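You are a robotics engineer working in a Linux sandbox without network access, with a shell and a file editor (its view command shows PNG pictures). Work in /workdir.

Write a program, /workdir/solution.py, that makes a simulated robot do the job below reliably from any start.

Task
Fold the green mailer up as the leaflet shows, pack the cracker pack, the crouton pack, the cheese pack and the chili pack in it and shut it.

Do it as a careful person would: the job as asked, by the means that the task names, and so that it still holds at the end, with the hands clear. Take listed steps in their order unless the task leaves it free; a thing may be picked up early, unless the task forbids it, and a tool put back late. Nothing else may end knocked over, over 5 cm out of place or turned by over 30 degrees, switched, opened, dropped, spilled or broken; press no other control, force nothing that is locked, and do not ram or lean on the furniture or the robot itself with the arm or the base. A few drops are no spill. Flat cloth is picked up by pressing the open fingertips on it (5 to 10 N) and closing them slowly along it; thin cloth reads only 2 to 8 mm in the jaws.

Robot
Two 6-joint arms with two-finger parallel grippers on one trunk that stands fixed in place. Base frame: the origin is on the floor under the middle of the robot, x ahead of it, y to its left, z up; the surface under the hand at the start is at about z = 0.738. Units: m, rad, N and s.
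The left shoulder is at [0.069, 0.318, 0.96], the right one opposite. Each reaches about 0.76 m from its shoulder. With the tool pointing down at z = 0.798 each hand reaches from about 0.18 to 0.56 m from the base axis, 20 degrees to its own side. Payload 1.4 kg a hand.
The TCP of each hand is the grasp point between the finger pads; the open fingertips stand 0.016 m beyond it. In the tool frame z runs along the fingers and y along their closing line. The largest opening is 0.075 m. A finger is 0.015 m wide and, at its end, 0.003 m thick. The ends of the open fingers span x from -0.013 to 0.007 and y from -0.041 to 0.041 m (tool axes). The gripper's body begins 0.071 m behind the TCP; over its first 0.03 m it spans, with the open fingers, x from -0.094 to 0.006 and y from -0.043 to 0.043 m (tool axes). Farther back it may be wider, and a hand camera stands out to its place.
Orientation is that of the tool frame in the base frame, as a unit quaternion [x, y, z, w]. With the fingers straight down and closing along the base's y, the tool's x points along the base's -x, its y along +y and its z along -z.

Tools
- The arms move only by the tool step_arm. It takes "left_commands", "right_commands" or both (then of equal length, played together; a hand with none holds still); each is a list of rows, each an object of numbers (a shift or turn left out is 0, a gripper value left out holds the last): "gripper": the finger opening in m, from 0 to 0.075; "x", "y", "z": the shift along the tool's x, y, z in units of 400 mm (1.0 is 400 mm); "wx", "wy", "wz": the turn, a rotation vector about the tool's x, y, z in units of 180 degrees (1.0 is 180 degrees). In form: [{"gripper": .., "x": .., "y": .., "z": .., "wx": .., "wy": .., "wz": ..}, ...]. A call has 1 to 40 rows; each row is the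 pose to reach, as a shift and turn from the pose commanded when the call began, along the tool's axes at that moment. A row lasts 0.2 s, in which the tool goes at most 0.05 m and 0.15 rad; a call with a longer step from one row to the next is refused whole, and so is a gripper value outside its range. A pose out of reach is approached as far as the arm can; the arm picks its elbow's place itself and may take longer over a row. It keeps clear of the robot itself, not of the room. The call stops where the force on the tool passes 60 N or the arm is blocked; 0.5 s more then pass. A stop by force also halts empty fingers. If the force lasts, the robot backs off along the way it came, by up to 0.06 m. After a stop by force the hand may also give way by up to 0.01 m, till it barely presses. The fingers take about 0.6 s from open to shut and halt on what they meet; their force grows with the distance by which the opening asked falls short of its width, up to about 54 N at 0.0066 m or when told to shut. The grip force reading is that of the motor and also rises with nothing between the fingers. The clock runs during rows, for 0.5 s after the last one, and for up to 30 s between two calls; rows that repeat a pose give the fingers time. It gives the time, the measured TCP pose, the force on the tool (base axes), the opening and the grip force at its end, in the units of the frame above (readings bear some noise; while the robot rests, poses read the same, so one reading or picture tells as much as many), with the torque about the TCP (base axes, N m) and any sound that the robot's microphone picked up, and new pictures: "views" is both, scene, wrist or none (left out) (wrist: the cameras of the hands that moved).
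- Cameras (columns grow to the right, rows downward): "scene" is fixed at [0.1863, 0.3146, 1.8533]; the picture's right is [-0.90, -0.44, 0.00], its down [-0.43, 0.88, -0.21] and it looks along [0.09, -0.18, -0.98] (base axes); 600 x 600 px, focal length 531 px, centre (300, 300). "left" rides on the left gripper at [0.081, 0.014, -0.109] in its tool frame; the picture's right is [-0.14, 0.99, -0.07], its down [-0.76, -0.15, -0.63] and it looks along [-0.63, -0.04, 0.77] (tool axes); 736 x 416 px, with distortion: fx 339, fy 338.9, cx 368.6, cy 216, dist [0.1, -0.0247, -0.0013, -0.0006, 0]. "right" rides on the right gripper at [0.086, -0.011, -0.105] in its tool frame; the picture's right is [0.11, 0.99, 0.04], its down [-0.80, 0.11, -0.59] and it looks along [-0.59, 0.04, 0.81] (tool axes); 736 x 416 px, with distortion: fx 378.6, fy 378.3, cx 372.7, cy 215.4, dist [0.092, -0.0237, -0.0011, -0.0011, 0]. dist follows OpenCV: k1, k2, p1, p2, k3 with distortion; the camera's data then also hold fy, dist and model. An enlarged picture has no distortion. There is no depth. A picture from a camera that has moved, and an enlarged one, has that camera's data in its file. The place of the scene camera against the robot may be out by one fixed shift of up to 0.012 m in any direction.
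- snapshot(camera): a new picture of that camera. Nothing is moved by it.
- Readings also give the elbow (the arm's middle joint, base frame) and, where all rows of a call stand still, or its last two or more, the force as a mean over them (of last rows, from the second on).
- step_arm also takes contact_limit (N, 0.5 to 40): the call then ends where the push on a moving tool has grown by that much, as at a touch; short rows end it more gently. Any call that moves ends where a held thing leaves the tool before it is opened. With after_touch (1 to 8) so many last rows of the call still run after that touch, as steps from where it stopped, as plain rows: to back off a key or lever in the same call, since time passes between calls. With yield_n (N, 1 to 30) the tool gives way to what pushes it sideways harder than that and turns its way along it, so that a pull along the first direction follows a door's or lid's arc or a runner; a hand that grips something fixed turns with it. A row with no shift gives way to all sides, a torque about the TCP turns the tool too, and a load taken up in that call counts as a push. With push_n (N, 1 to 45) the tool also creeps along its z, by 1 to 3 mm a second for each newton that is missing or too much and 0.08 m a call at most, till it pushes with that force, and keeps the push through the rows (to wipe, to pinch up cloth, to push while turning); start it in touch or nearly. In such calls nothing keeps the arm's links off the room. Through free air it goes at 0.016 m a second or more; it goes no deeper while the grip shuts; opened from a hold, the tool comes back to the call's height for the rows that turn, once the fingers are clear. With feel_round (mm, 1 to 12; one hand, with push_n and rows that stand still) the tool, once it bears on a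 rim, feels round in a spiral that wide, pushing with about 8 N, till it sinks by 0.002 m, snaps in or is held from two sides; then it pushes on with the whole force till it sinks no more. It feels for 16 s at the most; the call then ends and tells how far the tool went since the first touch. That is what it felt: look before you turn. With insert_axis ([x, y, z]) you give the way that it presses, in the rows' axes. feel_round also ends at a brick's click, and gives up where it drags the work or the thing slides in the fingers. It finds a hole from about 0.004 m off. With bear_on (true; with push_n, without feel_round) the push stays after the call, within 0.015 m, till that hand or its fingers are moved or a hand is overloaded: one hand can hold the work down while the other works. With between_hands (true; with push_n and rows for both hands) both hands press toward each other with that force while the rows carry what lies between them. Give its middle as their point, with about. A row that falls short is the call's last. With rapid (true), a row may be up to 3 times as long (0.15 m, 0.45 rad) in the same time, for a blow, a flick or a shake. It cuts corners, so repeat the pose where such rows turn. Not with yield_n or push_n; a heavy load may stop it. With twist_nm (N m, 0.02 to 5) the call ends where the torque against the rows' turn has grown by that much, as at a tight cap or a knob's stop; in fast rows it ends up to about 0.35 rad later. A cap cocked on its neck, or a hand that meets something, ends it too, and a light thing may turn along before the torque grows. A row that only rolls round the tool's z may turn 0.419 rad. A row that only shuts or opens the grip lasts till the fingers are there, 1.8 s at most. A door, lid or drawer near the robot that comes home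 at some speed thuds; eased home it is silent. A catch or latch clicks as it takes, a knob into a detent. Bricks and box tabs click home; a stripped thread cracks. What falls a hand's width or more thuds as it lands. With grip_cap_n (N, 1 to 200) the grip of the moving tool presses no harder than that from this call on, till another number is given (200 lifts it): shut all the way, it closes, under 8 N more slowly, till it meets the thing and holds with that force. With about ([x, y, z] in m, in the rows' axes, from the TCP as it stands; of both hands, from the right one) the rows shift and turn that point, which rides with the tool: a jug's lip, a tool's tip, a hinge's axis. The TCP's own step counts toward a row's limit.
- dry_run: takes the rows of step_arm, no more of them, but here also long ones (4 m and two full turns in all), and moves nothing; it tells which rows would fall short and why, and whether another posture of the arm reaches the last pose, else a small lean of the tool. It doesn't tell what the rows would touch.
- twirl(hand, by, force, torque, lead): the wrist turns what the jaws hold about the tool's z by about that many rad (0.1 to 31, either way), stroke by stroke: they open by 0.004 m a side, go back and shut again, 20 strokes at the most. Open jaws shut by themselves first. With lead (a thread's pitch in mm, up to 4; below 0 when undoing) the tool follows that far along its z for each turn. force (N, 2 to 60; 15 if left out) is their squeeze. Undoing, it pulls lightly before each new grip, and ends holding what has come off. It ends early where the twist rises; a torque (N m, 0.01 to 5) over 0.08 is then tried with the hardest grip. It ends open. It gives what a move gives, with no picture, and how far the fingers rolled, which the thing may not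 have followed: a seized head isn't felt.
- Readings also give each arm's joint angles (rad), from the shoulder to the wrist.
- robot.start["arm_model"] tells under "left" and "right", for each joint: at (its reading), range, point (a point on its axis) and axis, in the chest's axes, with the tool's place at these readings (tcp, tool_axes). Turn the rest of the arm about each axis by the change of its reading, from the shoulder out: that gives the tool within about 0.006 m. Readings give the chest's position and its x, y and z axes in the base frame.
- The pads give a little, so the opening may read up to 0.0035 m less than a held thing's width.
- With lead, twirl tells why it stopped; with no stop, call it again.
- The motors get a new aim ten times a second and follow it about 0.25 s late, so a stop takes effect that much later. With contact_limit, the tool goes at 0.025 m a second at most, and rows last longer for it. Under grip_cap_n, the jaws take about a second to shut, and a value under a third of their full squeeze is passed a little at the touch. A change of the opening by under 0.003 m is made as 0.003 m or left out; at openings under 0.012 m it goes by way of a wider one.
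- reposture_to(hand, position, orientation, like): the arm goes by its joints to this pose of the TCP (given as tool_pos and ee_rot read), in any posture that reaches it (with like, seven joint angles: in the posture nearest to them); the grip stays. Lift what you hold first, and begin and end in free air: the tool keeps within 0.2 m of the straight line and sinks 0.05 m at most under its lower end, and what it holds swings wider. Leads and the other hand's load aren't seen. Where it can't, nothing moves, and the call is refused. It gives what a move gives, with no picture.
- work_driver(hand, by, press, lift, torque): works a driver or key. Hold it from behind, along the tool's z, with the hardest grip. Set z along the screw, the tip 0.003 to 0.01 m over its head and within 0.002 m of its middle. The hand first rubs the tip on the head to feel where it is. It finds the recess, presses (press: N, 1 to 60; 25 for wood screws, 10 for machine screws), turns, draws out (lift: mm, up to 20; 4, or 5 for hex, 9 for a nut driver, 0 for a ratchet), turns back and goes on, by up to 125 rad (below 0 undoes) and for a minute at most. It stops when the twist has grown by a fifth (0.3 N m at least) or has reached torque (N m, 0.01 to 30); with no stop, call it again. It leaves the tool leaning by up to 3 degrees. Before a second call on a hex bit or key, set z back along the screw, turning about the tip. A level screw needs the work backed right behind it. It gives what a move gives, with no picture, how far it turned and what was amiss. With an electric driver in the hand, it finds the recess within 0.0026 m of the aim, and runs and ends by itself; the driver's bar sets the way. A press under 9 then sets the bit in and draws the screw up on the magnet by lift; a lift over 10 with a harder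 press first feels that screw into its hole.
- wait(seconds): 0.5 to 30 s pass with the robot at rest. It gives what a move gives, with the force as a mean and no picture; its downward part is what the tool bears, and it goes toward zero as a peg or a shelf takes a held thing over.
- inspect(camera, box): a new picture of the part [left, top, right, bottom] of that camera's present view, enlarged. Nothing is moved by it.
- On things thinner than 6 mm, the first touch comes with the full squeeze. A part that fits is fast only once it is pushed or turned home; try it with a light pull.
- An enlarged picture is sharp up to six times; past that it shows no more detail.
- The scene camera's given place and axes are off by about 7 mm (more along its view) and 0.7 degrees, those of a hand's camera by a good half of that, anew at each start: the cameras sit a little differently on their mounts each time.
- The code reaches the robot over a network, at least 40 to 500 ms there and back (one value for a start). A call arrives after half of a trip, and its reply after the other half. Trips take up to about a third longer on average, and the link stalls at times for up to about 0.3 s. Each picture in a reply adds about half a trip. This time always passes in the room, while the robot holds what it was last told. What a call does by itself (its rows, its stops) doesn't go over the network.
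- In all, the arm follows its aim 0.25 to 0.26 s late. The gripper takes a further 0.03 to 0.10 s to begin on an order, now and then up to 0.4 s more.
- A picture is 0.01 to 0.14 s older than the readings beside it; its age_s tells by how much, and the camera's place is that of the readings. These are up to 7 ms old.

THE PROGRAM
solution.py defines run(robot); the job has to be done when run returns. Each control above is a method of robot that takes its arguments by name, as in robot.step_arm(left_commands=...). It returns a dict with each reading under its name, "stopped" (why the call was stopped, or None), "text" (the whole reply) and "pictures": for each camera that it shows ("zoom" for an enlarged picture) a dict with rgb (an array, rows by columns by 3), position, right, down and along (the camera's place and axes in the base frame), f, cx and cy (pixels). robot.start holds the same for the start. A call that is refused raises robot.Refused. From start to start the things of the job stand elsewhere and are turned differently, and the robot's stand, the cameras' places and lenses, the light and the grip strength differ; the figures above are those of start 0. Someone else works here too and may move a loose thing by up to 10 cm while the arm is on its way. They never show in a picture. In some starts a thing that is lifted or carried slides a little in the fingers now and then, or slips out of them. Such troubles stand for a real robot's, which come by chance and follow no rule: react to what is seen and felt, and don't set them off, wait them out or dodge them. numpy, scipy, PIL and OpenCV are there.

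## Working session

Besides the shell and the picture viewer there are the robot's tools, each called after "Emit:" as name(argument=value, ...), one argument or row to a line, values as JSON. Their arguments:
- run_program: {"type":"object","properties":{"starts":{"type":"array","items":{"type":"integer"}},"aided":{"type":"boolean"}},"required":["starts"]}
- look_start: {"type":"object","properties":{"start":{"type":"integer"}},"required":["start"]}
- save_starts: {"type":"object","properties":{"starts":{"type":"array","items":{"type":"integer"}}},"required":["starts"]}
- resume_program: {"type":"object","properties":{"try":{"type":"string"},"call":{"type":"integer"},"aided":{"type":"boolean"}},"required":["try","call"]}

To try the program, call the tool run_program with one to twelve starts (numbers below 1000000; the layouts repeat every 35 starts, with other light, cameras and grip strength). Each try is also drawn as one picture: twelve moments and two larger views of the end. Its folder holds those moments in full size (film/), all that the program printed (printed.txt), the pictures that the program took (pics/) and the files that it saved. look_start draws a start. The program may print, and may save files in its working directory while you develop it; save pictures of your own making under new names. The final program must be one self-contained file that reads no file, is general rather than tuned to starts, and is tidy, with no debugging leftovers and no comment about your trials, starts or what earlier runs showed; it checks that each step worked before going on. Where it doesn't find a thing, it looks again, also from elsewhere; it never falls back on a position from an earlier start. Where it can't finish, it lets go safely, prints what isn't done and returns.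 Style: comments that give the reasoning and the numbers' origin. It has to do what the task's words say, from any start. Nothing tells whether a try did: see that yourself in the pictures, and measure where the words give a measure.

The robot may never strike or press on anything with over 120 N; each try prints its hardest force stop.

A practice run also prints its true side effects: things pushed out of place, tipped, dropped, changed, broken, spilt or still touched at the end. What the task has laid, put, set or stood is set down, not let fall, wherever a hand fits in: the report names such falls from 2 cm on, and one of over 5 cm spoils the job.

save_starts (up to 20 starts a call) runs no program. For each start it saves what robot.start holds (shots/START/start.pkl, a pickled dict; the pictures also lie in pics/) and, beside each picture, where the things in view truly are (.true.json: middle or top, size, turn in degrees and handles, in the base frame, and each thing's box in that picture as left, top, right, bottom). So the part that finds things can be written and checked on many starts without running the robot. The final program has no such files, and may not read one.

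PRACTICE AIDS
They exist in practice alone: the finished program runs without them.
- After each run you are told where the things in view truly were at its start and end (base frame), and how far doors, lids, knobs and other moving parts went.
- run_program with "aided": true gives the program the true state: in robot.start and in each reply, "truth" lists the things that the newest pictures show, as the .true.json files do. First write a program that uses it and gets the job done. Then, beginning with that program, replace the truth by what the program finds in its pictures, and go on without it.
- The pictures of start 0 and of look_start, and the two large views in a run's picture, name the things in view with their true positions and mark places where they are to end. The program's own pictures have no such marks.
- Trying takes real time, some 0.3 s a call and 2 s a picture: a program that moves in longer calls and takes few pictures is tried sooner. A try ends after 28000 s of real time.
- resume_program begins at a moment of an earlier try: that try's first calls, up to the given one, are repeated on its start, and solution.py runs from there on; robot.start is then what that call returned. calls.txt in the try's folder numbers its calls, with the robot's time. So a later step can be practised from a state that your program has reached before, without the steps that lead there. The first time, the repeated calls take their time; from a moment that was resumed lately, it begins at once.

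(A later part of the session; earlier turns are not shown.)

View /workdir/tmp/z.png

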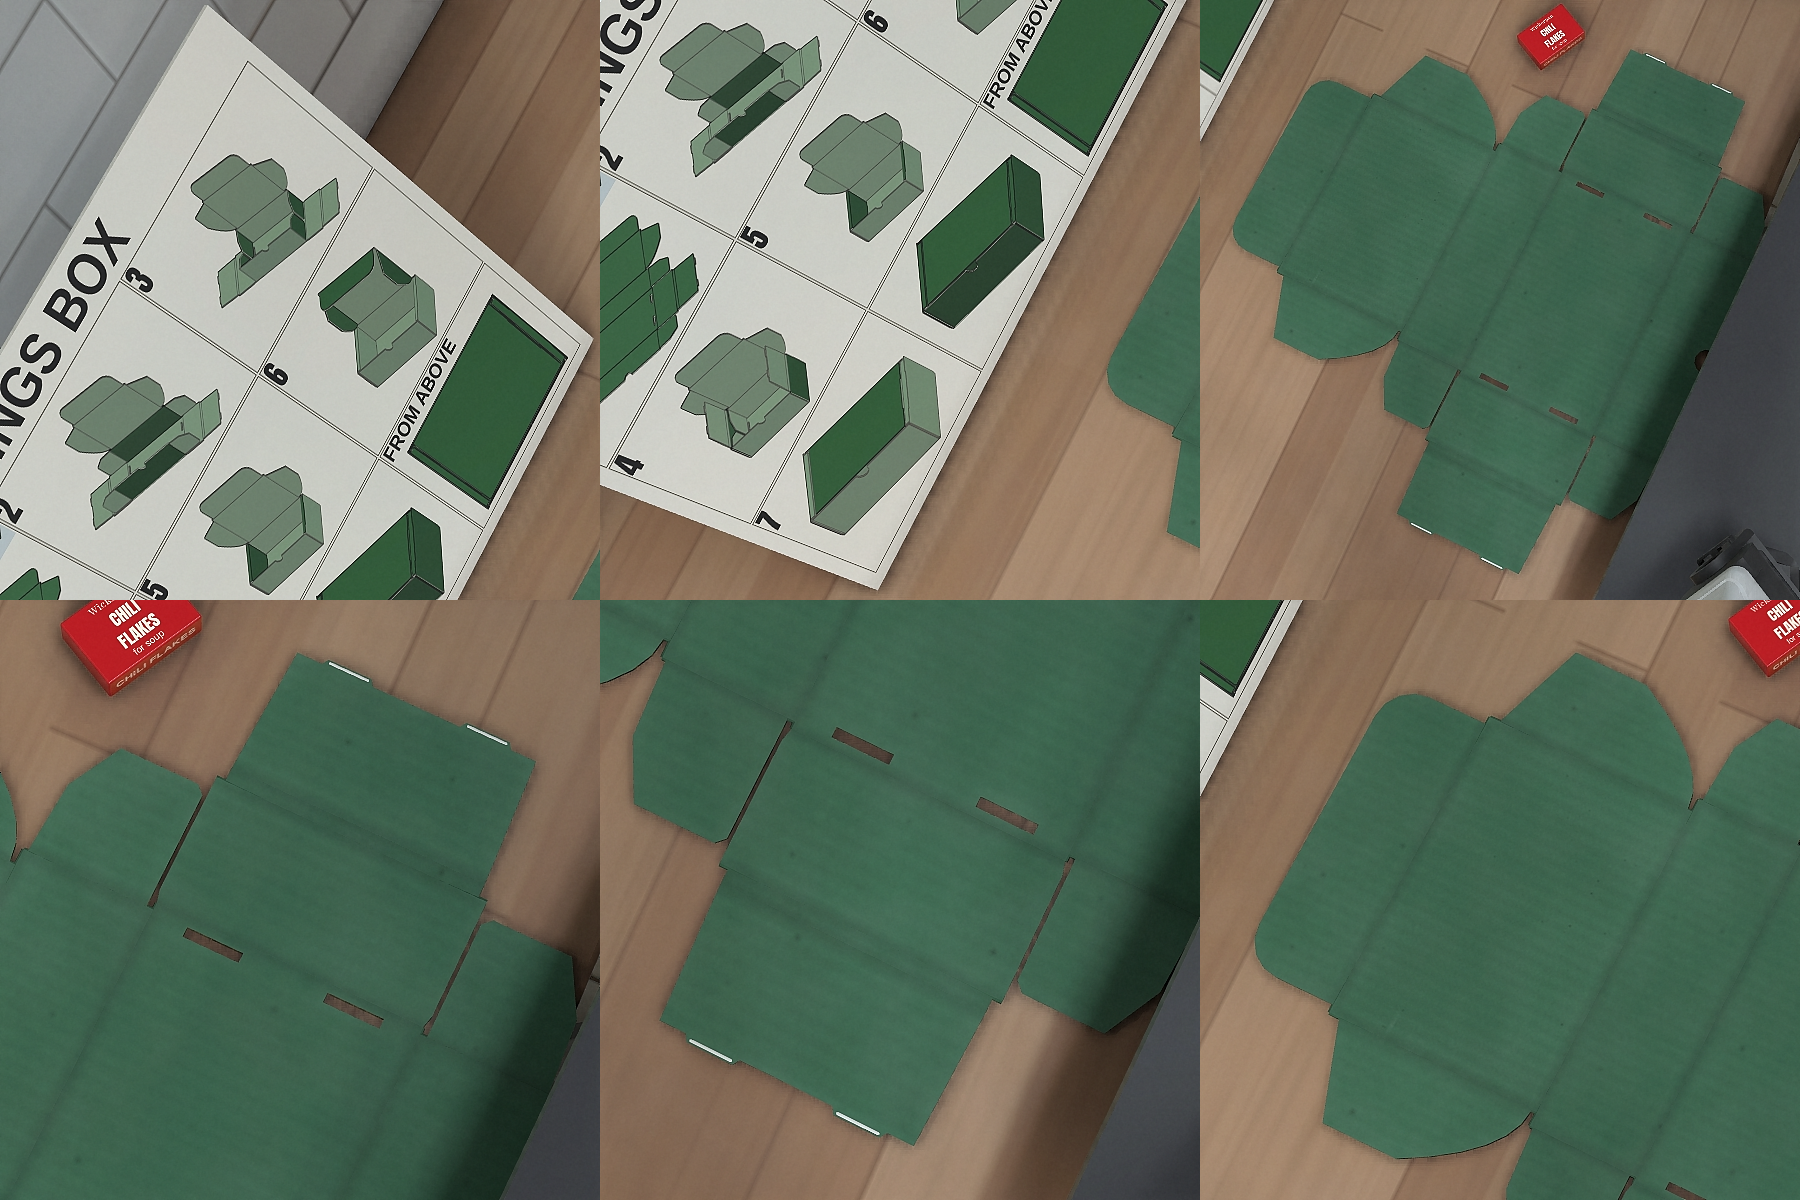

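```bash
cd /workdir && cat > solution.py <<'EOF'
def run(robot):
    for box in ([70,150,170,250],[150,150,260,260],[100,220,200,320],[170,200,280,310],[120,250,300,350],[235,120,395,280]):
        r=robot.inspect(camera='scene',box=box)
EOF
python3 -c "
import cv2,numpy as np
ims=[cv2.resize(cv2.imread(f'shots/{i}/pics/000_scene.png'),(400,400),interpolation=cv2.INTER_AREA) for i in range(5,20)]
cv2.imwrite('tmp/m.png',np.vstack([np.hstack(ims[k:k+5]) for k in (0,5,10)]))
"
```

```text
(no output)
```

Emit:
run_program(
  starts=[3],
  aided=true,
)

```text
start 3: the program ran to its end; ended at 2 s after 6 calls; force stops 0; side effects: none; picture: runs/003_start3/film.png
truly, at the start (base frame, m): green mailer middle [0.469, 0.107, 0.741], turned -72.0 degrees; cracker pack middle [0.674, 0.51, 0.749], turned 86.0 degrees; green mailer inside top [0.473, 0.108, 0.742], turned -72.0 degrees; crouton pack middle [0.458, 0.436, 0.749], turned -21.0 degrees; cheese pack middle [0.515, -0.216, 0.748], turned 59.0 degrees; chili pack middle [0.656, -0.097, 0.747], turned -171.0 degrees; green mailer left inner wall middle [0.407, 0.301, 0.741], turned to 0.0 degrees (shut 90.0, open 0.0); green mailer left wall top middle [0.417, 0.269, 0.741], turned to 0.0 degrees (shut 90.0, open 0.0); green mailer left outer wall middle [0.428, 0.235, 0.741], turned to 0.0 degrees (shut 90.0, open 0.0); green mailer left front ear middle [0.34, 0.201, 0.741], turned to -0.0 degrees (shut 90.0, open 0.0); green mailer left back ear middle [0.519, 0.258, 0.741], turned to 0.0 degrees (shut 90.0, open 0.0); green mailer front wall middle [0.378, 0.078, 0.741], turned to 0.0 degrees (shut 90.0, open 0.0); green mailer left lid wing middle [0.615, 0.275, 0.741],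 turned to 0.0 degrees (shut 90.0, open 0.0); green mailer back wall middle [0.56, 0.136, 0.741], turned to -0.0 degrees (shut 90.0, open 0.0); green mailer lid middle [0.649, 0.164, 0.741], turned to -0.0 degrees (shut 90.0, open 0.0); green mailer right front ear middle [0.418, -0.044, 0.741], turned to -0.0 degrees (shut 90.0, open 0.0)
truly, at the end (base frame, m): green mailer middle [0.469, 0.107, 0.741], turned -72.0 degrees; cracker pack middle [0.674, 0.51, 0.749], turned 86.0 degrees; green mailer inside top [0.473, 0.108, 0.742], turned -72.0 degrees; crouton pack middle [0.458, 0.436, 0.749], turned -21.0 degrees; cheese pack middle [0.515, -0.216, 0.748], turned 59.0 degrees; chili pack middle [0.656, -0.097, 0.747], turned -171.0 degrees; green mailer left inner wall middle [0.407, 0.301, 0.741], turned to 0.0 degrees (shut 90.0, open 0.0); green mailer left wall top middle [0.417, 0.269, 0.741], turned to 0.0 degrees (shut 90.0, open 0.0); green mailer left outer wall middle [0.428, 0.235, 0.741], turned to 0.0 degrees (shut 90.0, open 0.0); green mailer left front ear middle [0.34, 0.201, 0.741], turned to -0.0 degrees (shut 90.0, open 0.0); green mailer left back ear middle [0.519, 0.258, 0.741], turned to 0.0 degrees (shut 90.0, open 0.0); green mailer front wall middle [0.378, 0.078, 0.741], turned to 0.0 degrees (shut 90.0, open 0.0); green mailer left lid wing middle [0.615, 0.275, 0.741], turned to 0.0 degrees (shut 90.0, open 0.0); green mailer back wall middle [0.56, 0.136, 0.741], turned to -0.0 degrees (shut 90.0, open 0.0); green mailer lid middle [0.649, 0.164, 0.741], turned to -0.0 degrees (shut 90.0, open 0.0); green mailer right front ear middle [0.418, -0.044, 0.741], turned to -0.0 degrees (shut 90.0, open 0.0)
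truly, parts that move: green mailer left inner wall turns from 90 (shut) to 0 (open) degrees: 0 at the start, 0 to 0 on the way, 0 at the end; green mailer left wall top turns from 90 (shut) to 0 (open) degrees: 0 at the start, 0 to 0 on the way, 0 at the end; green mailer left outer wall turns from 90 (shut) to 0 (open) degrees: 0 at the start, 0 to 0 on the way, 0 at the end; green mailer left front ear turns from 90 (shut) to 0 (open) degrees: -0 at the start, -0 to -0 on the way, -0 at the end; green mailer left back ear turns from 90 (shut) to 0 (open) degrees: 0 at the start, 0 to 0 on the way, 0 at the end; green mailer front wall turns from 90 (shut) to 0 (open) degrees: 0 at the start, 0 to 0 on the way, 0 at the end; green mailer left lid wing turns from 90 (shut) to 0 (open) degrees: 0 at the start, 0 to 0 on the way, 0 at the end; green mailer back wall turns from 90 (shut) to 0 (open) degrees: -0 at the start, -0 to -0 on the way, -0 at the end
```

```bash
cd /workdir && python3 -c "
import cv2,numpy as np,glob
f=sorted(glob.glob('runs/003_start3/pics/*zoom*.png'));print(f)
ims=[cv2.resize(cv2.imread(x),(600,600)) for x in f]
cv2.imwrite('tmp/z.png',np.vstack([np.hstack(ims[:3]),np.hstack(ims[3:6])]))
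"
```

```text
['runs/003_start3/pics/001_zoom.png', 'runs/003_start3/pics/002_zoom.png', 'runs/003_start3/pics/003_zoom.png', 'runs/003_start3/pics/004_zoom.png', 'runs/003_start3/pics/005_zoom.png', 'runs/003_start3/pics/006_zoom.png']
```

View /workdir/tmp/z.png

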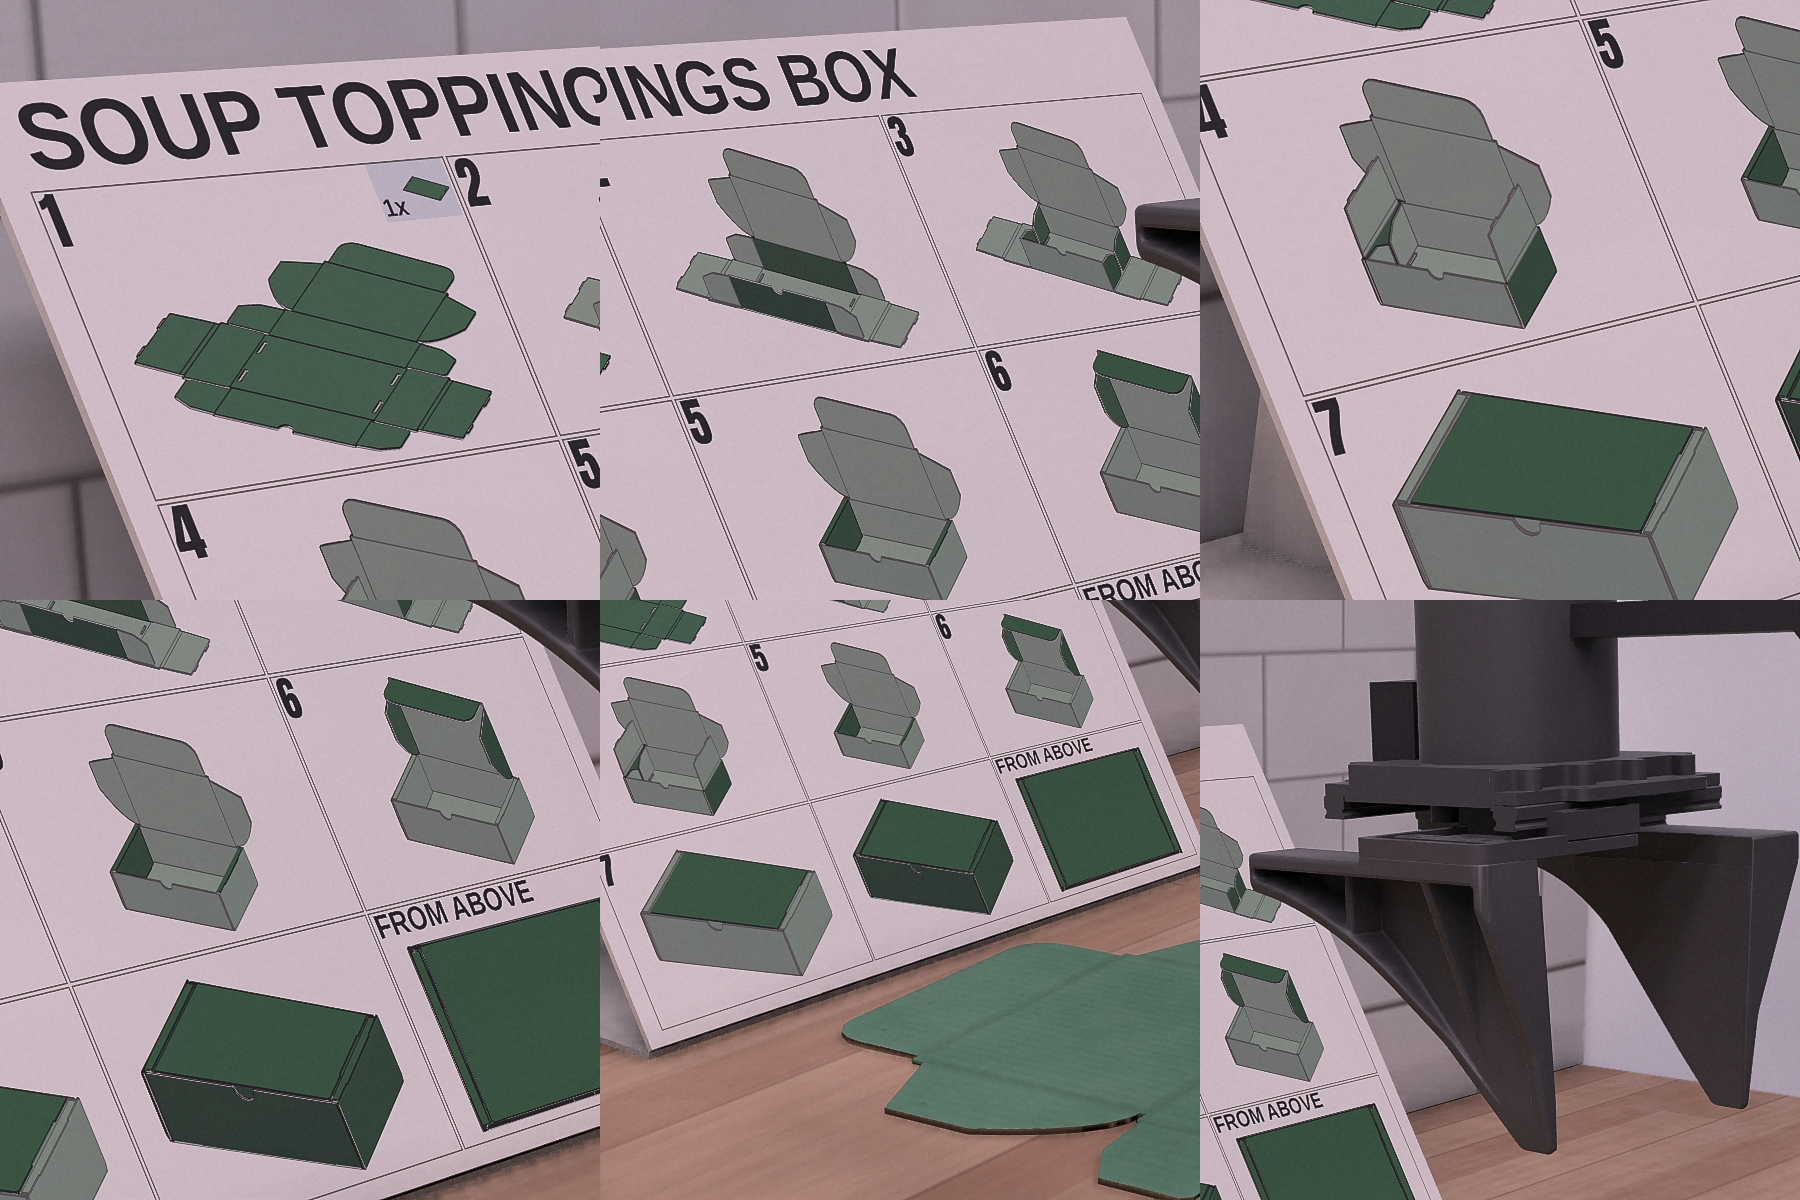

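View /workdir/tmp/m.png

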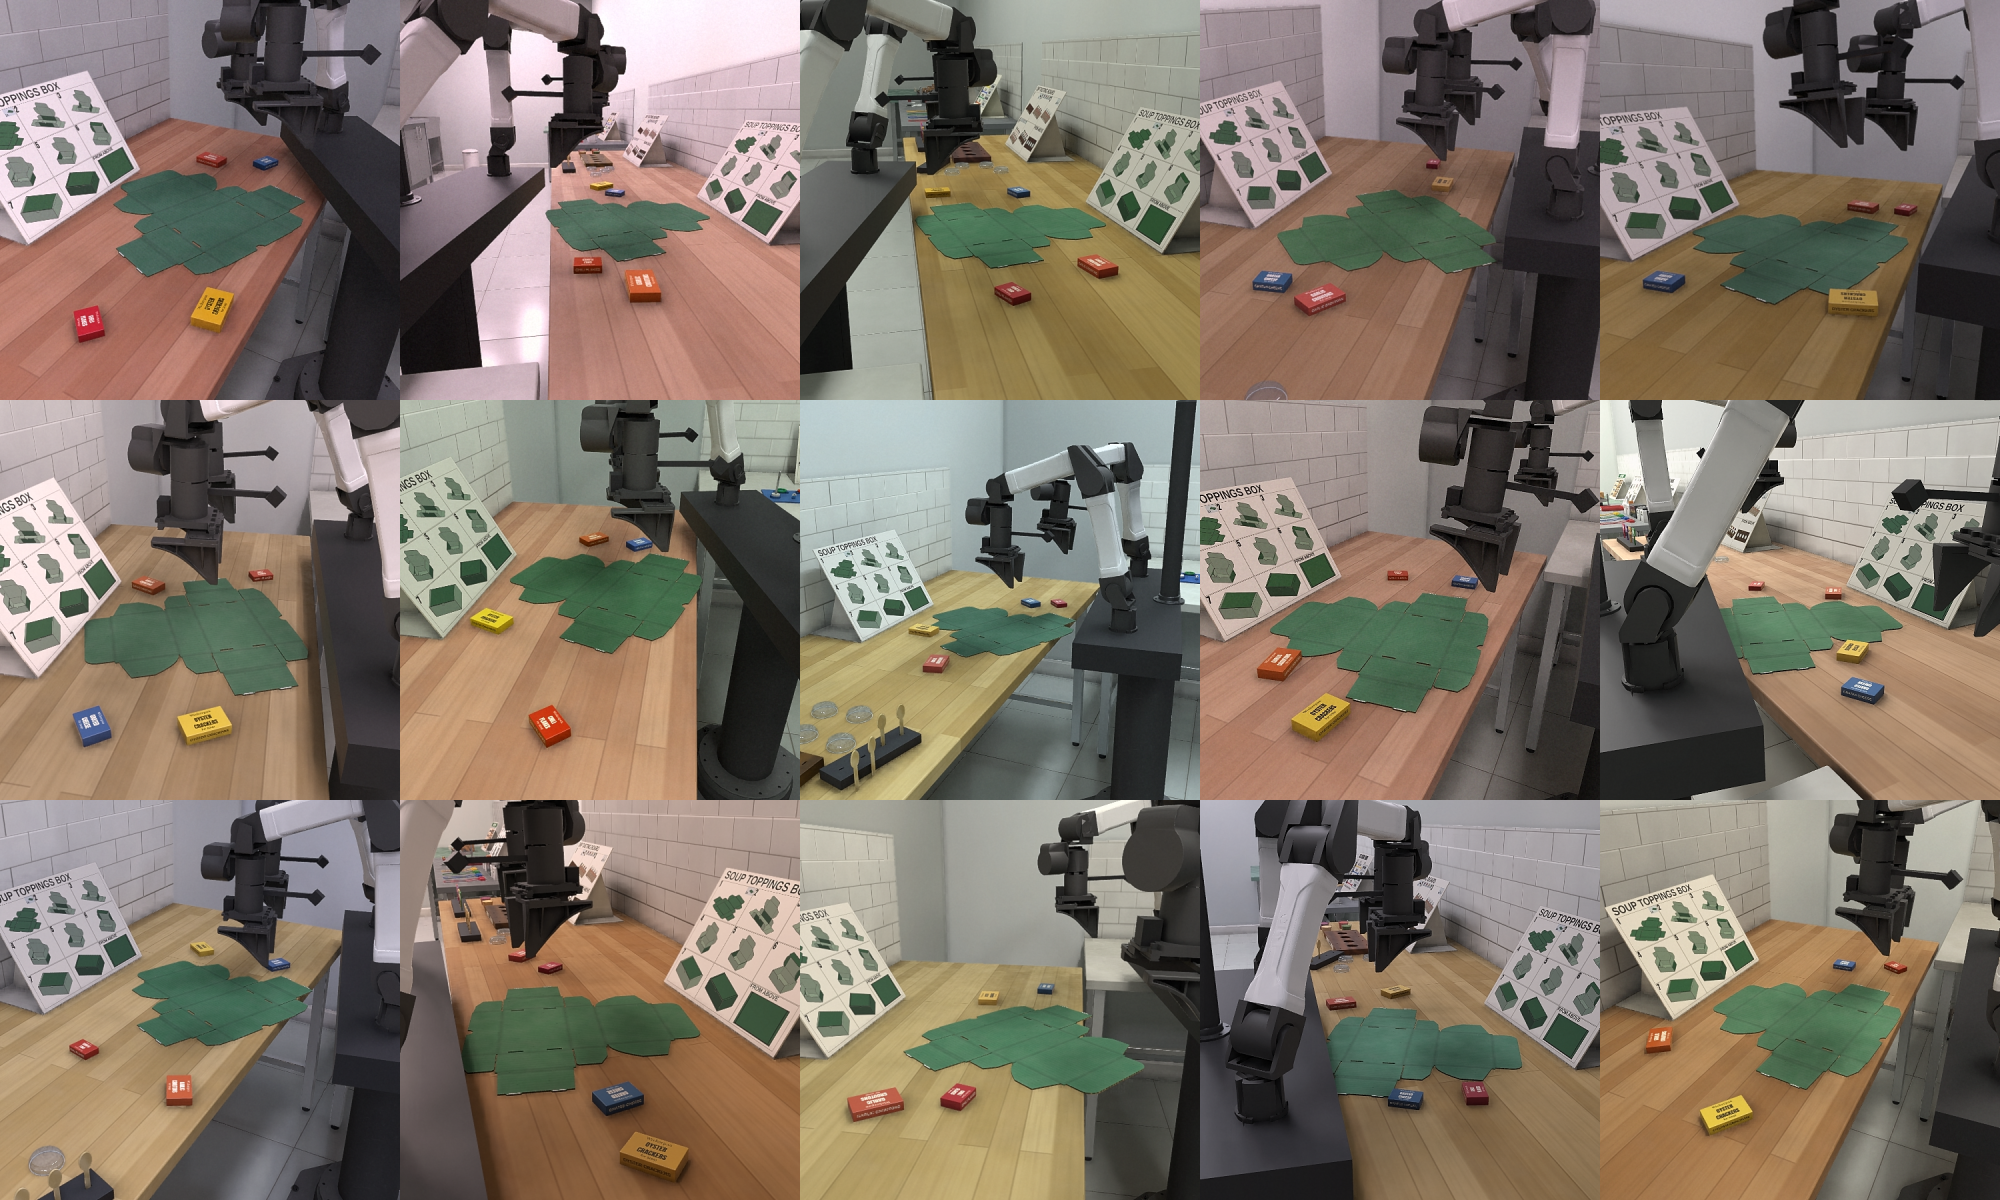

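```bash
cd /workdir && cat > tmp/geo.py <<'EOF'
import json,glob,numpy as np,collections
D=collections.defaultdict(list)
other=collections.Counter()
for i in range(20):
    T={}
    for c in('scene','left','right'):
        for x in json.load(open(f'shots/{i}/pics/000_{c}.true.json'))['things']: T[x['name']]=x
    m=T['green mailer'];c=np.array(m['centre'])
    a=np.radians(m['yaw'])
    R=np.array([[np.cos(a),-np.sin(a),0],[np.sin(a),np.cos(a),0],[0,0,1]])
    for n,x in T.items():
        if 'pivot' in x and 'mailer' in n:
            D[n].append(np.r_[R.T@(x['centre']-c),R.T@(x['pivot']-c),R.T@x['axis']/1000, R.T@(x['handles'][0]-c) if 'handles' in x else [0,0,0], np.array(x['shut_open'])/1000])
        else: other[n]+=1
np.set_printoptions(precision=1,suppress=True,linewidth=200)
for n in sorted(D): print(f'{n:35s}',len(D[n]),np.mean(D[n],0)*1000)
print(other)
import pickle
for i in range(20):
    d=pickle.load(open(f'shots/{i}/start.pkl','rb'))
    print(i,d['left_tool_pos'],d['right_tool_pos'],d['chest position'],d['pictures']['scene']['f'],d['pictures']['left']['f'],d['pictures']['right']['f'], list(d['pictures']))
EOF
python3 tmp/geo.py
```

```text
green mailer back wall              9 [ 0.3 95.7  0.   0.1 64.   0.   1.  -0.   0.   0.   0.   0.  90.   0. ]
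green mailer front wall             17 [ -0.2 -95.2   0.   -0.1 -64.1   0.   -1.    0.    0.    0.    0.    0.   90.    0. ]
green mailer left back ear          10 [-128.5   94.5    0.   -99.7   96.3    0.     0.     1.     0.  -151.6   90.5    0.    90.     0. ]
green mailer left front ear         16 [-128.8  -94.1    0.  -100.1  -96.1    0.     0.     1.     0.  -152.1  -90.     0.    90.     0. ]
green mailer left inner wall        17 [-204.1    0.1    0.  -173.1    0.2    0.     0.     1.     0.  -227.4    0.3    0.    90.     0. ]
green mailer left lid wing          8 [-114.9  191.     0.   -91.4  188.1    0.     0.     1.     0.  -137.2  204.7    0.    90.     0. ]
green mailer left outer wall        16 [-135.     0.     0.  -103.3    0.     0.     0.     1.     0.     0.     0.     0.    90.     0. ]
green mailer left wall top          17 [-170.     0.2    0.  -166.3   -0.     0.     0.     1.     0.     0.     0.     0.    90.     0. ]
green mailer lid                    5 [  1.1 189.4   0.    0.7 127.1   0.    1.   -0.    0.    0.    0.    0.   90.    0. ]
green mailer right back ear         11 [128.7  94.    0.  100.1  96.3   0.   -0.   -1.    0.  152.   90.1   0.   90.    0. ]
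green mailer right front ear        16 [128.5 -94.4   0.   99.9 -96.3   0.   -0.   -1.    0.  151.8 -90.4   0.   90.    0. ]
green mailer right inner wall       14 [204.3  -0.1   0.  173.1  -0.2   0.    0.   -1.    0.  227.5  -0.1   0.   90.    0. ]
green mailer right lid wing         3 [116.3 190.2   0.   93.  187.7   0.   -0.   -1.    0.  139.  203.6   0.   90.    0. ]
green mailer right outer wall       16 [135.1  -0.1   0.  103.3  -0.1   0.   -0.   -1.    0.    0.    0.    0.   90.    0. ]
green mailer right wall top         14 [169.8   0.    0.  166.3   0.1   0.    0.   -1.    0.    0.    0.    0.   90.    0. ]
green mailer tuck flap              3 [  0.7 279.8   0.    0.6 251.7   0.    1.   -0.    0.    1.  299.9   0.   90.    0. ]
Counter({'green mailer': 20, 'cracker pack': 20, 'green mailer inside': 20, 'crouton pack': 20, 'cheese pack': 20, 'chili pack': 20, 'wooden taster spoon': 3, 'dome lid': 2, 'spoon holder': 1})
0 [0.1865, 0.6283, 0.95] [0.3169, -0.3484, 0.9453] [-0.0001, 0.0001, 0.9601] 530.7 339.0 378.6 ['scene', 'right', 'left']
1 [0.3016, 0.2981, 1.0096] [0.3039, -0.395, 0.9993] [-0.0001, -0.0001, 0.9599] 563.0 418.0 410.0 ['scene', 'right', 'left']
2 [0.2913, 0.1624, 1.0128] [0.3214, -0.0831, 0.9569] [-0.0, 0.0001, 0.9599] 681.9 387.3 350.6 ['scene', 'right', 'left']
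3 [0.3768, 0.3036, 0.9511] [0.3745, -0.451, 0.9492] [-0.0001, 0.0, 0.9599] 635.9 375.2 396.9 ['scene', 'right', 'left']
4 [0.2902, 0.2656, 1.0277] [0.2677, -0.0521, 0.9475] [0.0001, 0.0, 0.9599] 824.2 377.6 342.0 ['scene', 'right', 'left']
5 [0.2991, 0.1498, 1.0171] [0.3036, -0.1389, 0.9581] [0.0001, 0.0, 0.96] 624.8 341.4 396.4 ['scene', 'right', 'left']
6 [0.2809, 0.36, 1.0025] [0.2686, 0.044, 0.952] [-0.0, -0.0, 0.96] 496.0 349.4 420.4 ['scene', 'right', 'left']
7 [0.1866, 0.6296, 0.9436] [0.2722, 0.0061, 0.9426] [0.0001, 0.0001, 0.9601] 824.2 345.4 344.2 ['scene', 'right', 'left']
8 [0.2958, 0.2606, 0.9596] [0.271, 0.0236, 0.9821] [0.0001, -0.0, 0.96] 824.2 362.8 381.3 ['scene', 'right', 'left']
9 [0.3061, 0.2503, 0.9783] [0.2712, -0.023, 0.9426] [-0.0, 0.0001, 0.96] 662.7 358.7 353.5 ['scene', 'right', 'left']
10 [0.3574, 0.1633, 0.9491] [0.3643, -0.1512, 0.9485] [0.0001, -0.0001, 0.9602] 680.8 407.5 389.0 ['scene', 'right', 'left']
11 [0.3476, 0.1873, 0.955] [0.3178, -0.1007, 0.9553] [-0.0001, -0.0001, 0.9601] 649.6 389.7 426.2 ['scene', 'right', 'left']
12 [0.3513, 0.2439, 0.9504] [0.2662, -0.0655, 0.9913] [-0.0001, 0.0001, 0.9602] 824.2 348.7 332.9 ['scene', 'right', 'left']
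13 [0.2924, 0.3546, 0.9588] [0.308, -0.3758, 0.9549] [-0.0001, 0.0, 0.9598] 626.7 399.0 342.0 ['scene', 'right', 'left']
14 [0.2691, 0.3252, 0.9975] [0.3936, -0.4069, 0.9417] [0.0001, 0.0001, 0.96] 672.2 331.1 395.5 ['scene', 'right', 'left']
15 [0.315, 0.2376, 0.9566] [0.3251, -0.0771, 0.9563] [-0.0, 0.0, 0.96] 824.2 406.1 361.5 ['scene', 'right', 'left']
16 [0.3147, 0.395, 0.9496] [0.2724, 0.0087, 0.9494] [-0.0001, -0.0, 0.9601] 757.2 398.6 346.1 ['scene', 'right', 'left']
17 [0.2774, 0.5757, 0.9543] [0.3245, -0.0787, 0.9528] [-0.0002, 0.0001, 0.96] 675.5 370.0 358.5 ['scene', 'right', 'left']
18 [0.2927, 0.2659, 0.9793] [0.2717, 0.0148, 0.9789] [0.0, 0.0001, 0.96] 791.7 346.8 433.6 ['scene', 'right', 'left']
19 [0.2924, 0.1613, 0.9943] [0.3153, -0.1022, 0.9477] [-0.0001, 0.0001, 0.9601] 623.7 366.6 372.2 ['scene', 'right', 'left']
```

```bash
cd /workdir && cat > tmp/rect.py <<'EOF'
import json,cv2,numpy as np
def load(p):
    d=json.load(open(p+'.json'));d={k:(np.array(v) if isinstance(v,list) else v) for k,v in d.items()};d['bgr']=cv2.imread(p+'.png');return d
def proj(c,P):
    q=P-c['position'];z=q@c['along']
    return np.stack([c['f']*(q@c['right'])/z+c['cx'],c['f']*(q@c['down'])/z+c['cy']],-1)
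c=load('runs/002_start0/pics/003_zoom')
s=3
X,Y=np.meshgrid(np.arange(-250*s,250*s)/s/1000,np.arange(330*s,-140*s,-1)/s/1000)
P=np.stack([0.286+Y,0.143-X,0*X+0.741],-1)
uv=proj(c,P).astype(np.float32)
im=cv2.remap(c['bgr'],uv[...,0],uv[...,1],cv2.INTER_CUBIC)
for x in range(-250,250,50): cv2.line(im,((x+250)*s,0),((x+250)*s,2000),(255,255,255),1);cv2.putText(im,str(x),((x+250)*s+2,15),0,.5,(255,255,255))
for y in range(-100,330,50): cv2.line(im,(0,(330-y)*s),(2000,(330-y)*s),(255,255,255),1);cv2.putText(im,str(y),(2,(330-y)*s-2),0,.5,(255,255,255))
cv2.imwrite('tmp/r.png',im)
EOF
python3 tmp/rect.py; python3 -c "import mujoco" ; python3 -c "import matplotlib; print(matplotlib.__version__)"; python3 -c "import numba"; which gcc g++ cc clang; python3 --version
```

```text
Python 3.13.15Traceback (most recent call last):
  File "<string>", line 1, in <module>
    import matplotlib; print(matplotlib.__version__)
    ^^^^^^^^^^^^^^^^^
ModuleNotFoundError: No module named 'matplotlib'
Traceback (most recent call last):
  File "<string>", line 1, in <module>
    import numba
ModuleNotFoundError: No module named 'numba'
which: no gcc in (/usr/local/sbin:/usr/local/bin:/usr/sbin:/usr/bin:/sbin:/bin)
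which: no g++ in (/usr/local/sbin:/usr/local/bin:/usr/sbin:/usr/bin:/sbin:/bin)
which: no cc in (/usr/local/sbin:/usr/local/bin:/usr/sbin:/usr/bin:/sbin:/bin)
which: no clang in (/usr/local/sbin:/usr/local/bin:/usr/sbin:/usr/bin:/sbin:/bin)
```

View /workdir/tmp/r.png

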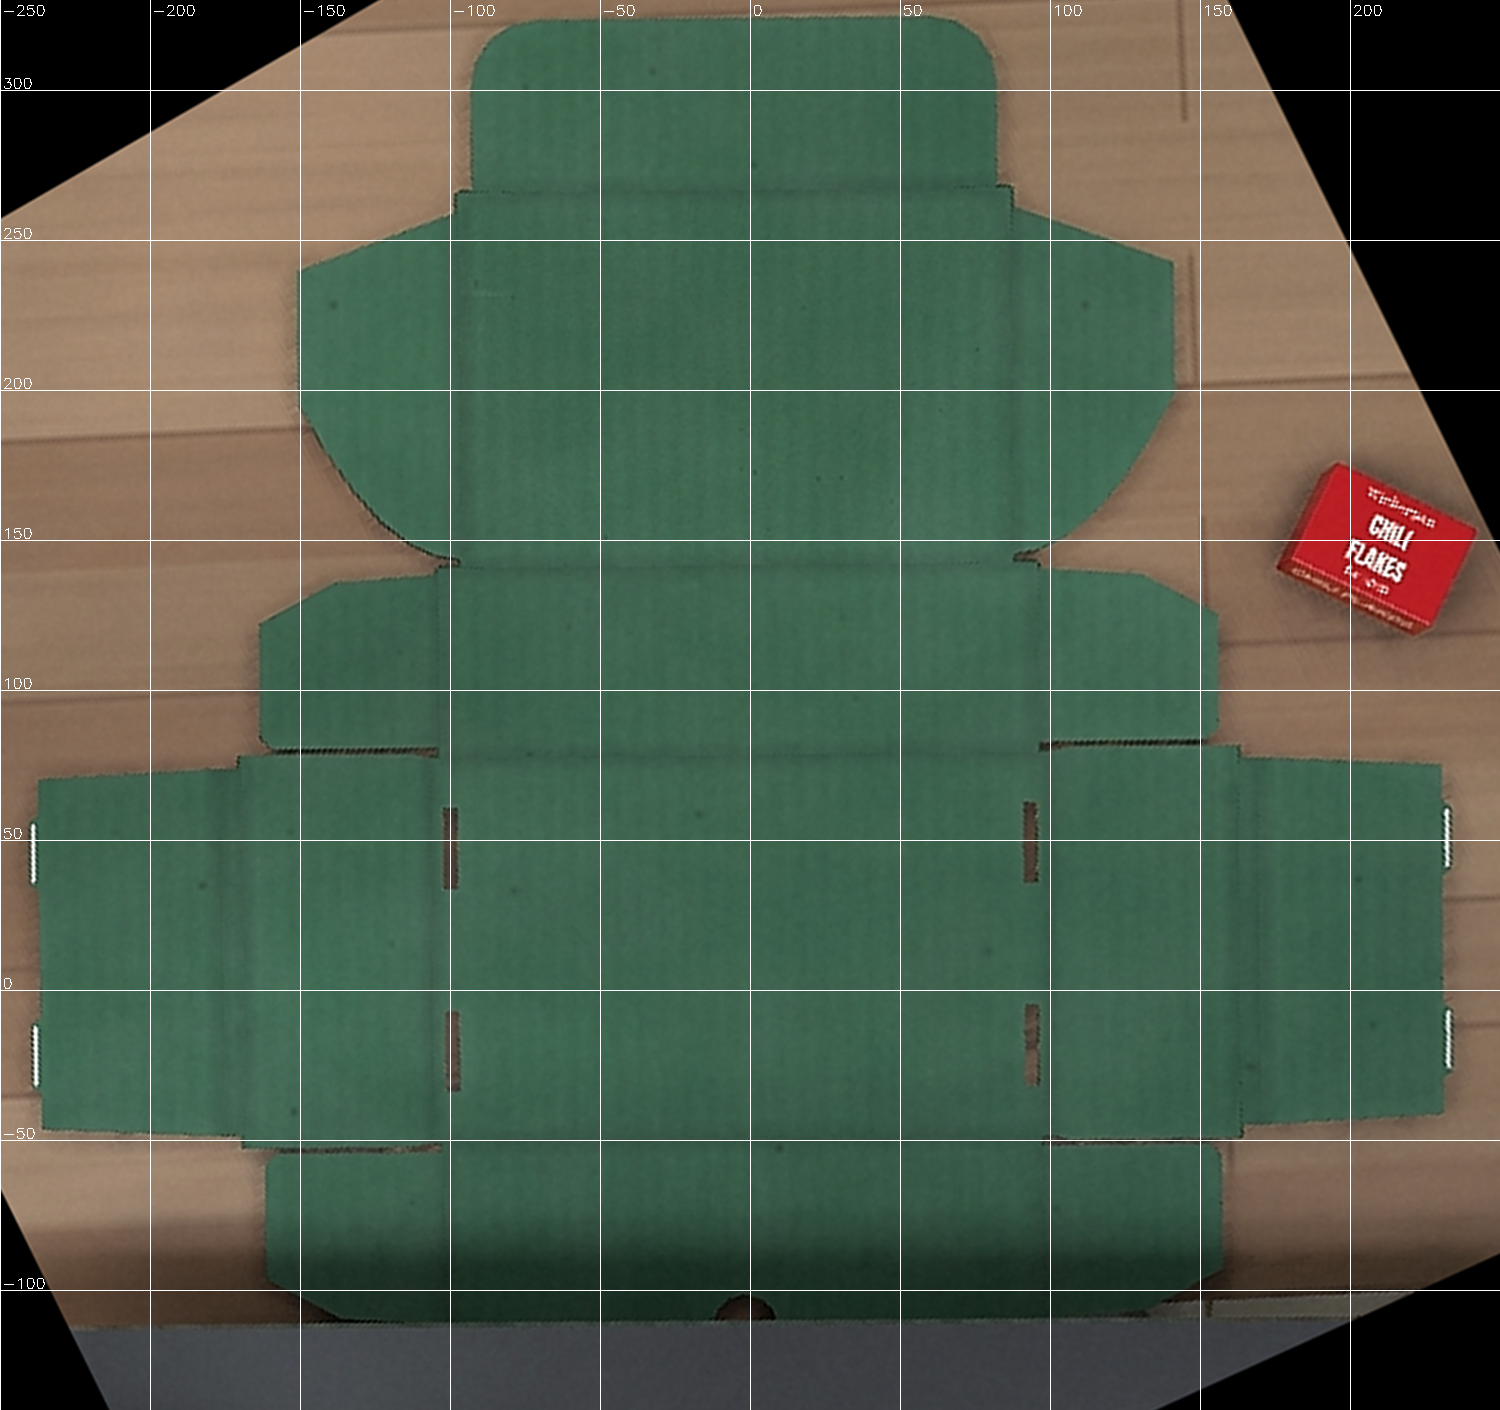

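```bash
cd /workdir && python3 -c "
import mujoco; print(mujoco.__version__)
m=mujoco.MjModel.from_xml_string('<mujoco><worldbody><light pos=\"0 0 1\"/><geom type=\"box\" size=\".1 .1 .1\"/></worldbody></mujoco>')
d=mujoco.MjData(m); mujoco.mj_step(m,d); print('ok')
"; for g in osmesa egl; do MUJOCO_GL=$g python3 -c "
import mujoco
m=mujoco.MjModel.from_xml_string('<mujoco><worldbody><light pos=\"0 0 1\"/><geom type=\"box\" size=\".1 .1 .1\"/></worldbody></mujoco>')
d=mujoco.MjData(m); mujoco.mj_step(m,d)
r=mujoco.Renderer(m,240,320); r.update_scene(d); print(r.render().shape)
" 2>&1 | tail -1; done
```

```text
3.10.0
ok
AttributeError: 'NoneType' object has no attribute 'glGetError'
AttributeError: 'NoneType' object has no attribute 'eglQueryString'
```

```bash
cd /workdir && mkdir -p dev
cat > dev/base0.py <<'EOF'
import numpy as np, cv2, pickle, json
from scipy.spatial.transform import Rotation as Rot
np.set_printoptions(precision=4,suppress=True,linewidth=160)
def rv(v): return Rot.from_rotvec(v).as_matrix()
def Rz(d): return rv([0,0,np.radians(d)])
def Ry(d): return rv([0,np.radians(d),0])
def Rx(d): return rv([np.radians(d),0,0])
DOWN=np.diag([-1.,1,-1])
class Bot:
    def __init__(s,robot):
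        s.r=robot; s.last=robot.start; s.cmd={}; s.T={}
        s.take(robot.start)
        for h in('left','right'): s.sync(h)
    def take(s,r):
        if 'left_tool_pos' in r: s.last=r
        t=r.get('truth')
        if t:
            if isinstance(t,dict): t=t.get('things',t)
            for x in t: s.T[x['name']]=x
            s.fresh=[x['name'] for x in t]
        return r
    def pose(s,h): return np.array(s.last[h+'_tool_pos']),Rot.from_quat(s.last[h+'_ee_rot']).as_matrix()
    def sync(s,h): s.cmd[h]=s.pose(h)
    def go(s,step=0.03,astep=0.14,views=None,**kw):
        paths={h:kw.pop(h) for h in('left','right') if h in kw}
        n=max(len(p) for p in paths.values())
        cur={h:s.cmd[h] for h in paths}; seq={h:[] for h in paths}
        for i in range(n):
            k=1
            for h,p in paths.items():
                w=p[min(i,len(p)-1)]
                k=max(k,int(np.ceil(max(np.linalg.norm(w[0]-cur[h][0])/step,Rot.from_matrix(cur[h][1].T@w[1]).magnitude()/astep))))
            for h,p in paths.items():
                w=p[min(i,len(p)-1)]; d=Rot.from_matrix(cur[h][1].T@w[1]).as_rotvec()
                for j in range(1,k+1): seq[h].append((cur[h][0]+(np.array(w[0])-cur[h][0])*j/k,cur[h][1]@rv(d*j/k),w[2] if len(w)>2 else None))
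                cur[h]=(np.array(w[0],float),w[1])
        N=len(next(iter(seq.values())))
        for a in range(0,N,40):
            args=dict(kw)
            for h in seq:
                p0,R0=s.cmd[h]; rows=[]
                for p,R,g in seq[h][a:a+40]:
                    d=R0.T@(p-p0)/.4; w=Rot.from_matrix(R0.T@R).as_rotvec()/np.pi
                    row=dict(zip(('x','y','z','wx','wy','wz'),map(float,np.r_[d,w])))
                    if g is not None: row['gripper']=float(g)
                    rows.append(row)
                args[h+'_commands']=rows; s.cmd[h]=(p,R)
            if views and a+40>=N: args['views']=views
            r=s.take(s.r.step_arm(**args))
            for l in r['text'].split('\n'):
                if not l.startswith(('t:','left_','right_','chest')): print('   >',l[:300])
            if r['stopped']:
                print('STOP',r['stopped'])
                for h in seq: s.sync(h)
                break
        return r
    def show(s,h,tag=''):
        p,R=s.pose(h); c,C=s.cmd[h]
        print(tag,h[0],'p',p,'err',np.round((p-c)*1000,1),'rot',np.round(np.degrees(Rot.from_matrix(R@C.T).as_rotvec()),1),'F',s.last[h+'_ft_force'],'w',s.last[h+'_width'])
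    def rep(s,h,p,R,**k):
        r=s.take(s.r.reposture_to(hand=h,position=[float(x) for x in p],orientation=[float(x) for x in Rot.from_matrix(R).as_quat()],**k)); s.cmd[h]=(np.array(p,float),R); return r
    def zoom(s,P,size):
        c=s.r.start['pictures'].get('scene') if not hasattr(s,'cam') else s.cam
        if c is None: c=s.r.snapshot(camera='scene')['pictures']['scene']
        s.cam=c
        q=np.array(P)-c['position'];z=q@c['along'];u=c['f']*(q@c['right'])/z+c['cx'];v=c['f']*(q@c['down'])/z+c['cy'];h=min(size*c['f']/z/2,299)
        u=np.clip(u,h,600-h);v=np.clip(v,h,600-h)
        return s.take(s.r.inspect(camera='scene',box=[int(u-h),int(v-h),int(u+h),int(v+h)]))
    def ang(s,tag=''):
        m=s.T['green mailer']
        print(tag,m['centre'],m['yaw'],m['tilt'],' '.join(''.join(w[0] for w in n.split()[2:])+'=%g'%s.T[n]['now'] for n in sorted(s.fresh) if 'now' in s.T[n] and abs(s.T[n]['now'])>0.4))
EOF
cat > dev/e1.py <<'EOF'
def run(robot):
    b=Bot(robot); h='left'
    print(type(robot.start['truth']), len(robot.start['truth']))
    P=np.array([.36,.40,.90])
    r=b.rep(h,P,DOWN); print([l for l in r['text'].split('\n') if not l.startswith('right')]); b.show(h)
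    b.take(robot.wait(seconds=1)); b.show(h,'wait')
    c=robot.start['pictures']['scene']
    d=P-c['position']; az=np.degrees(np.arctan2(d[1],d[0])); print(az)
    for dp in ([.05,0,0],[0,0,0],[0,.05,0],[0,0,0],[0,0,.05],[0,0,0],[0,0,.003],[0,0,.006],[0,0,.009],[0,0,.012],[.003,0,.012],[.006,0,.012],[.009,0,.012],[.009,.003,.012],[.009,.006,.012],[.009,.009,.012]):
        b.go(left=[(P+dp,DOWN)]); b.show(h,str(dp))
    el=np.degrees(np.arctan2(-d[2]-.04,np.hypot(d[0],d[1])))
    log=[]
    for yaw,g in((0,.075),(0,0),(45,0),(90,0),(90,.075),(135,.075)):
        R=Rz(az)@Ry(el)@Rz(yaw)@DOWN
        r=b.go(left=[(P,R,g)]*4); b.show(h,str(yaw))
        r=b.zoom(P+R@[-.02,0,-.07],.25)
        log.append((b.pose(h),b.last['left_width'],r['pictures']['zoom']))
    print(robot.dry_run(left_commands=[dict(x=-1.5)]))
    pickle.dump(log,open('grip.pkl','wb'))
EOF
cat dev/base0.py dev/e1.py > solution.py
```

```text
(no output)
```

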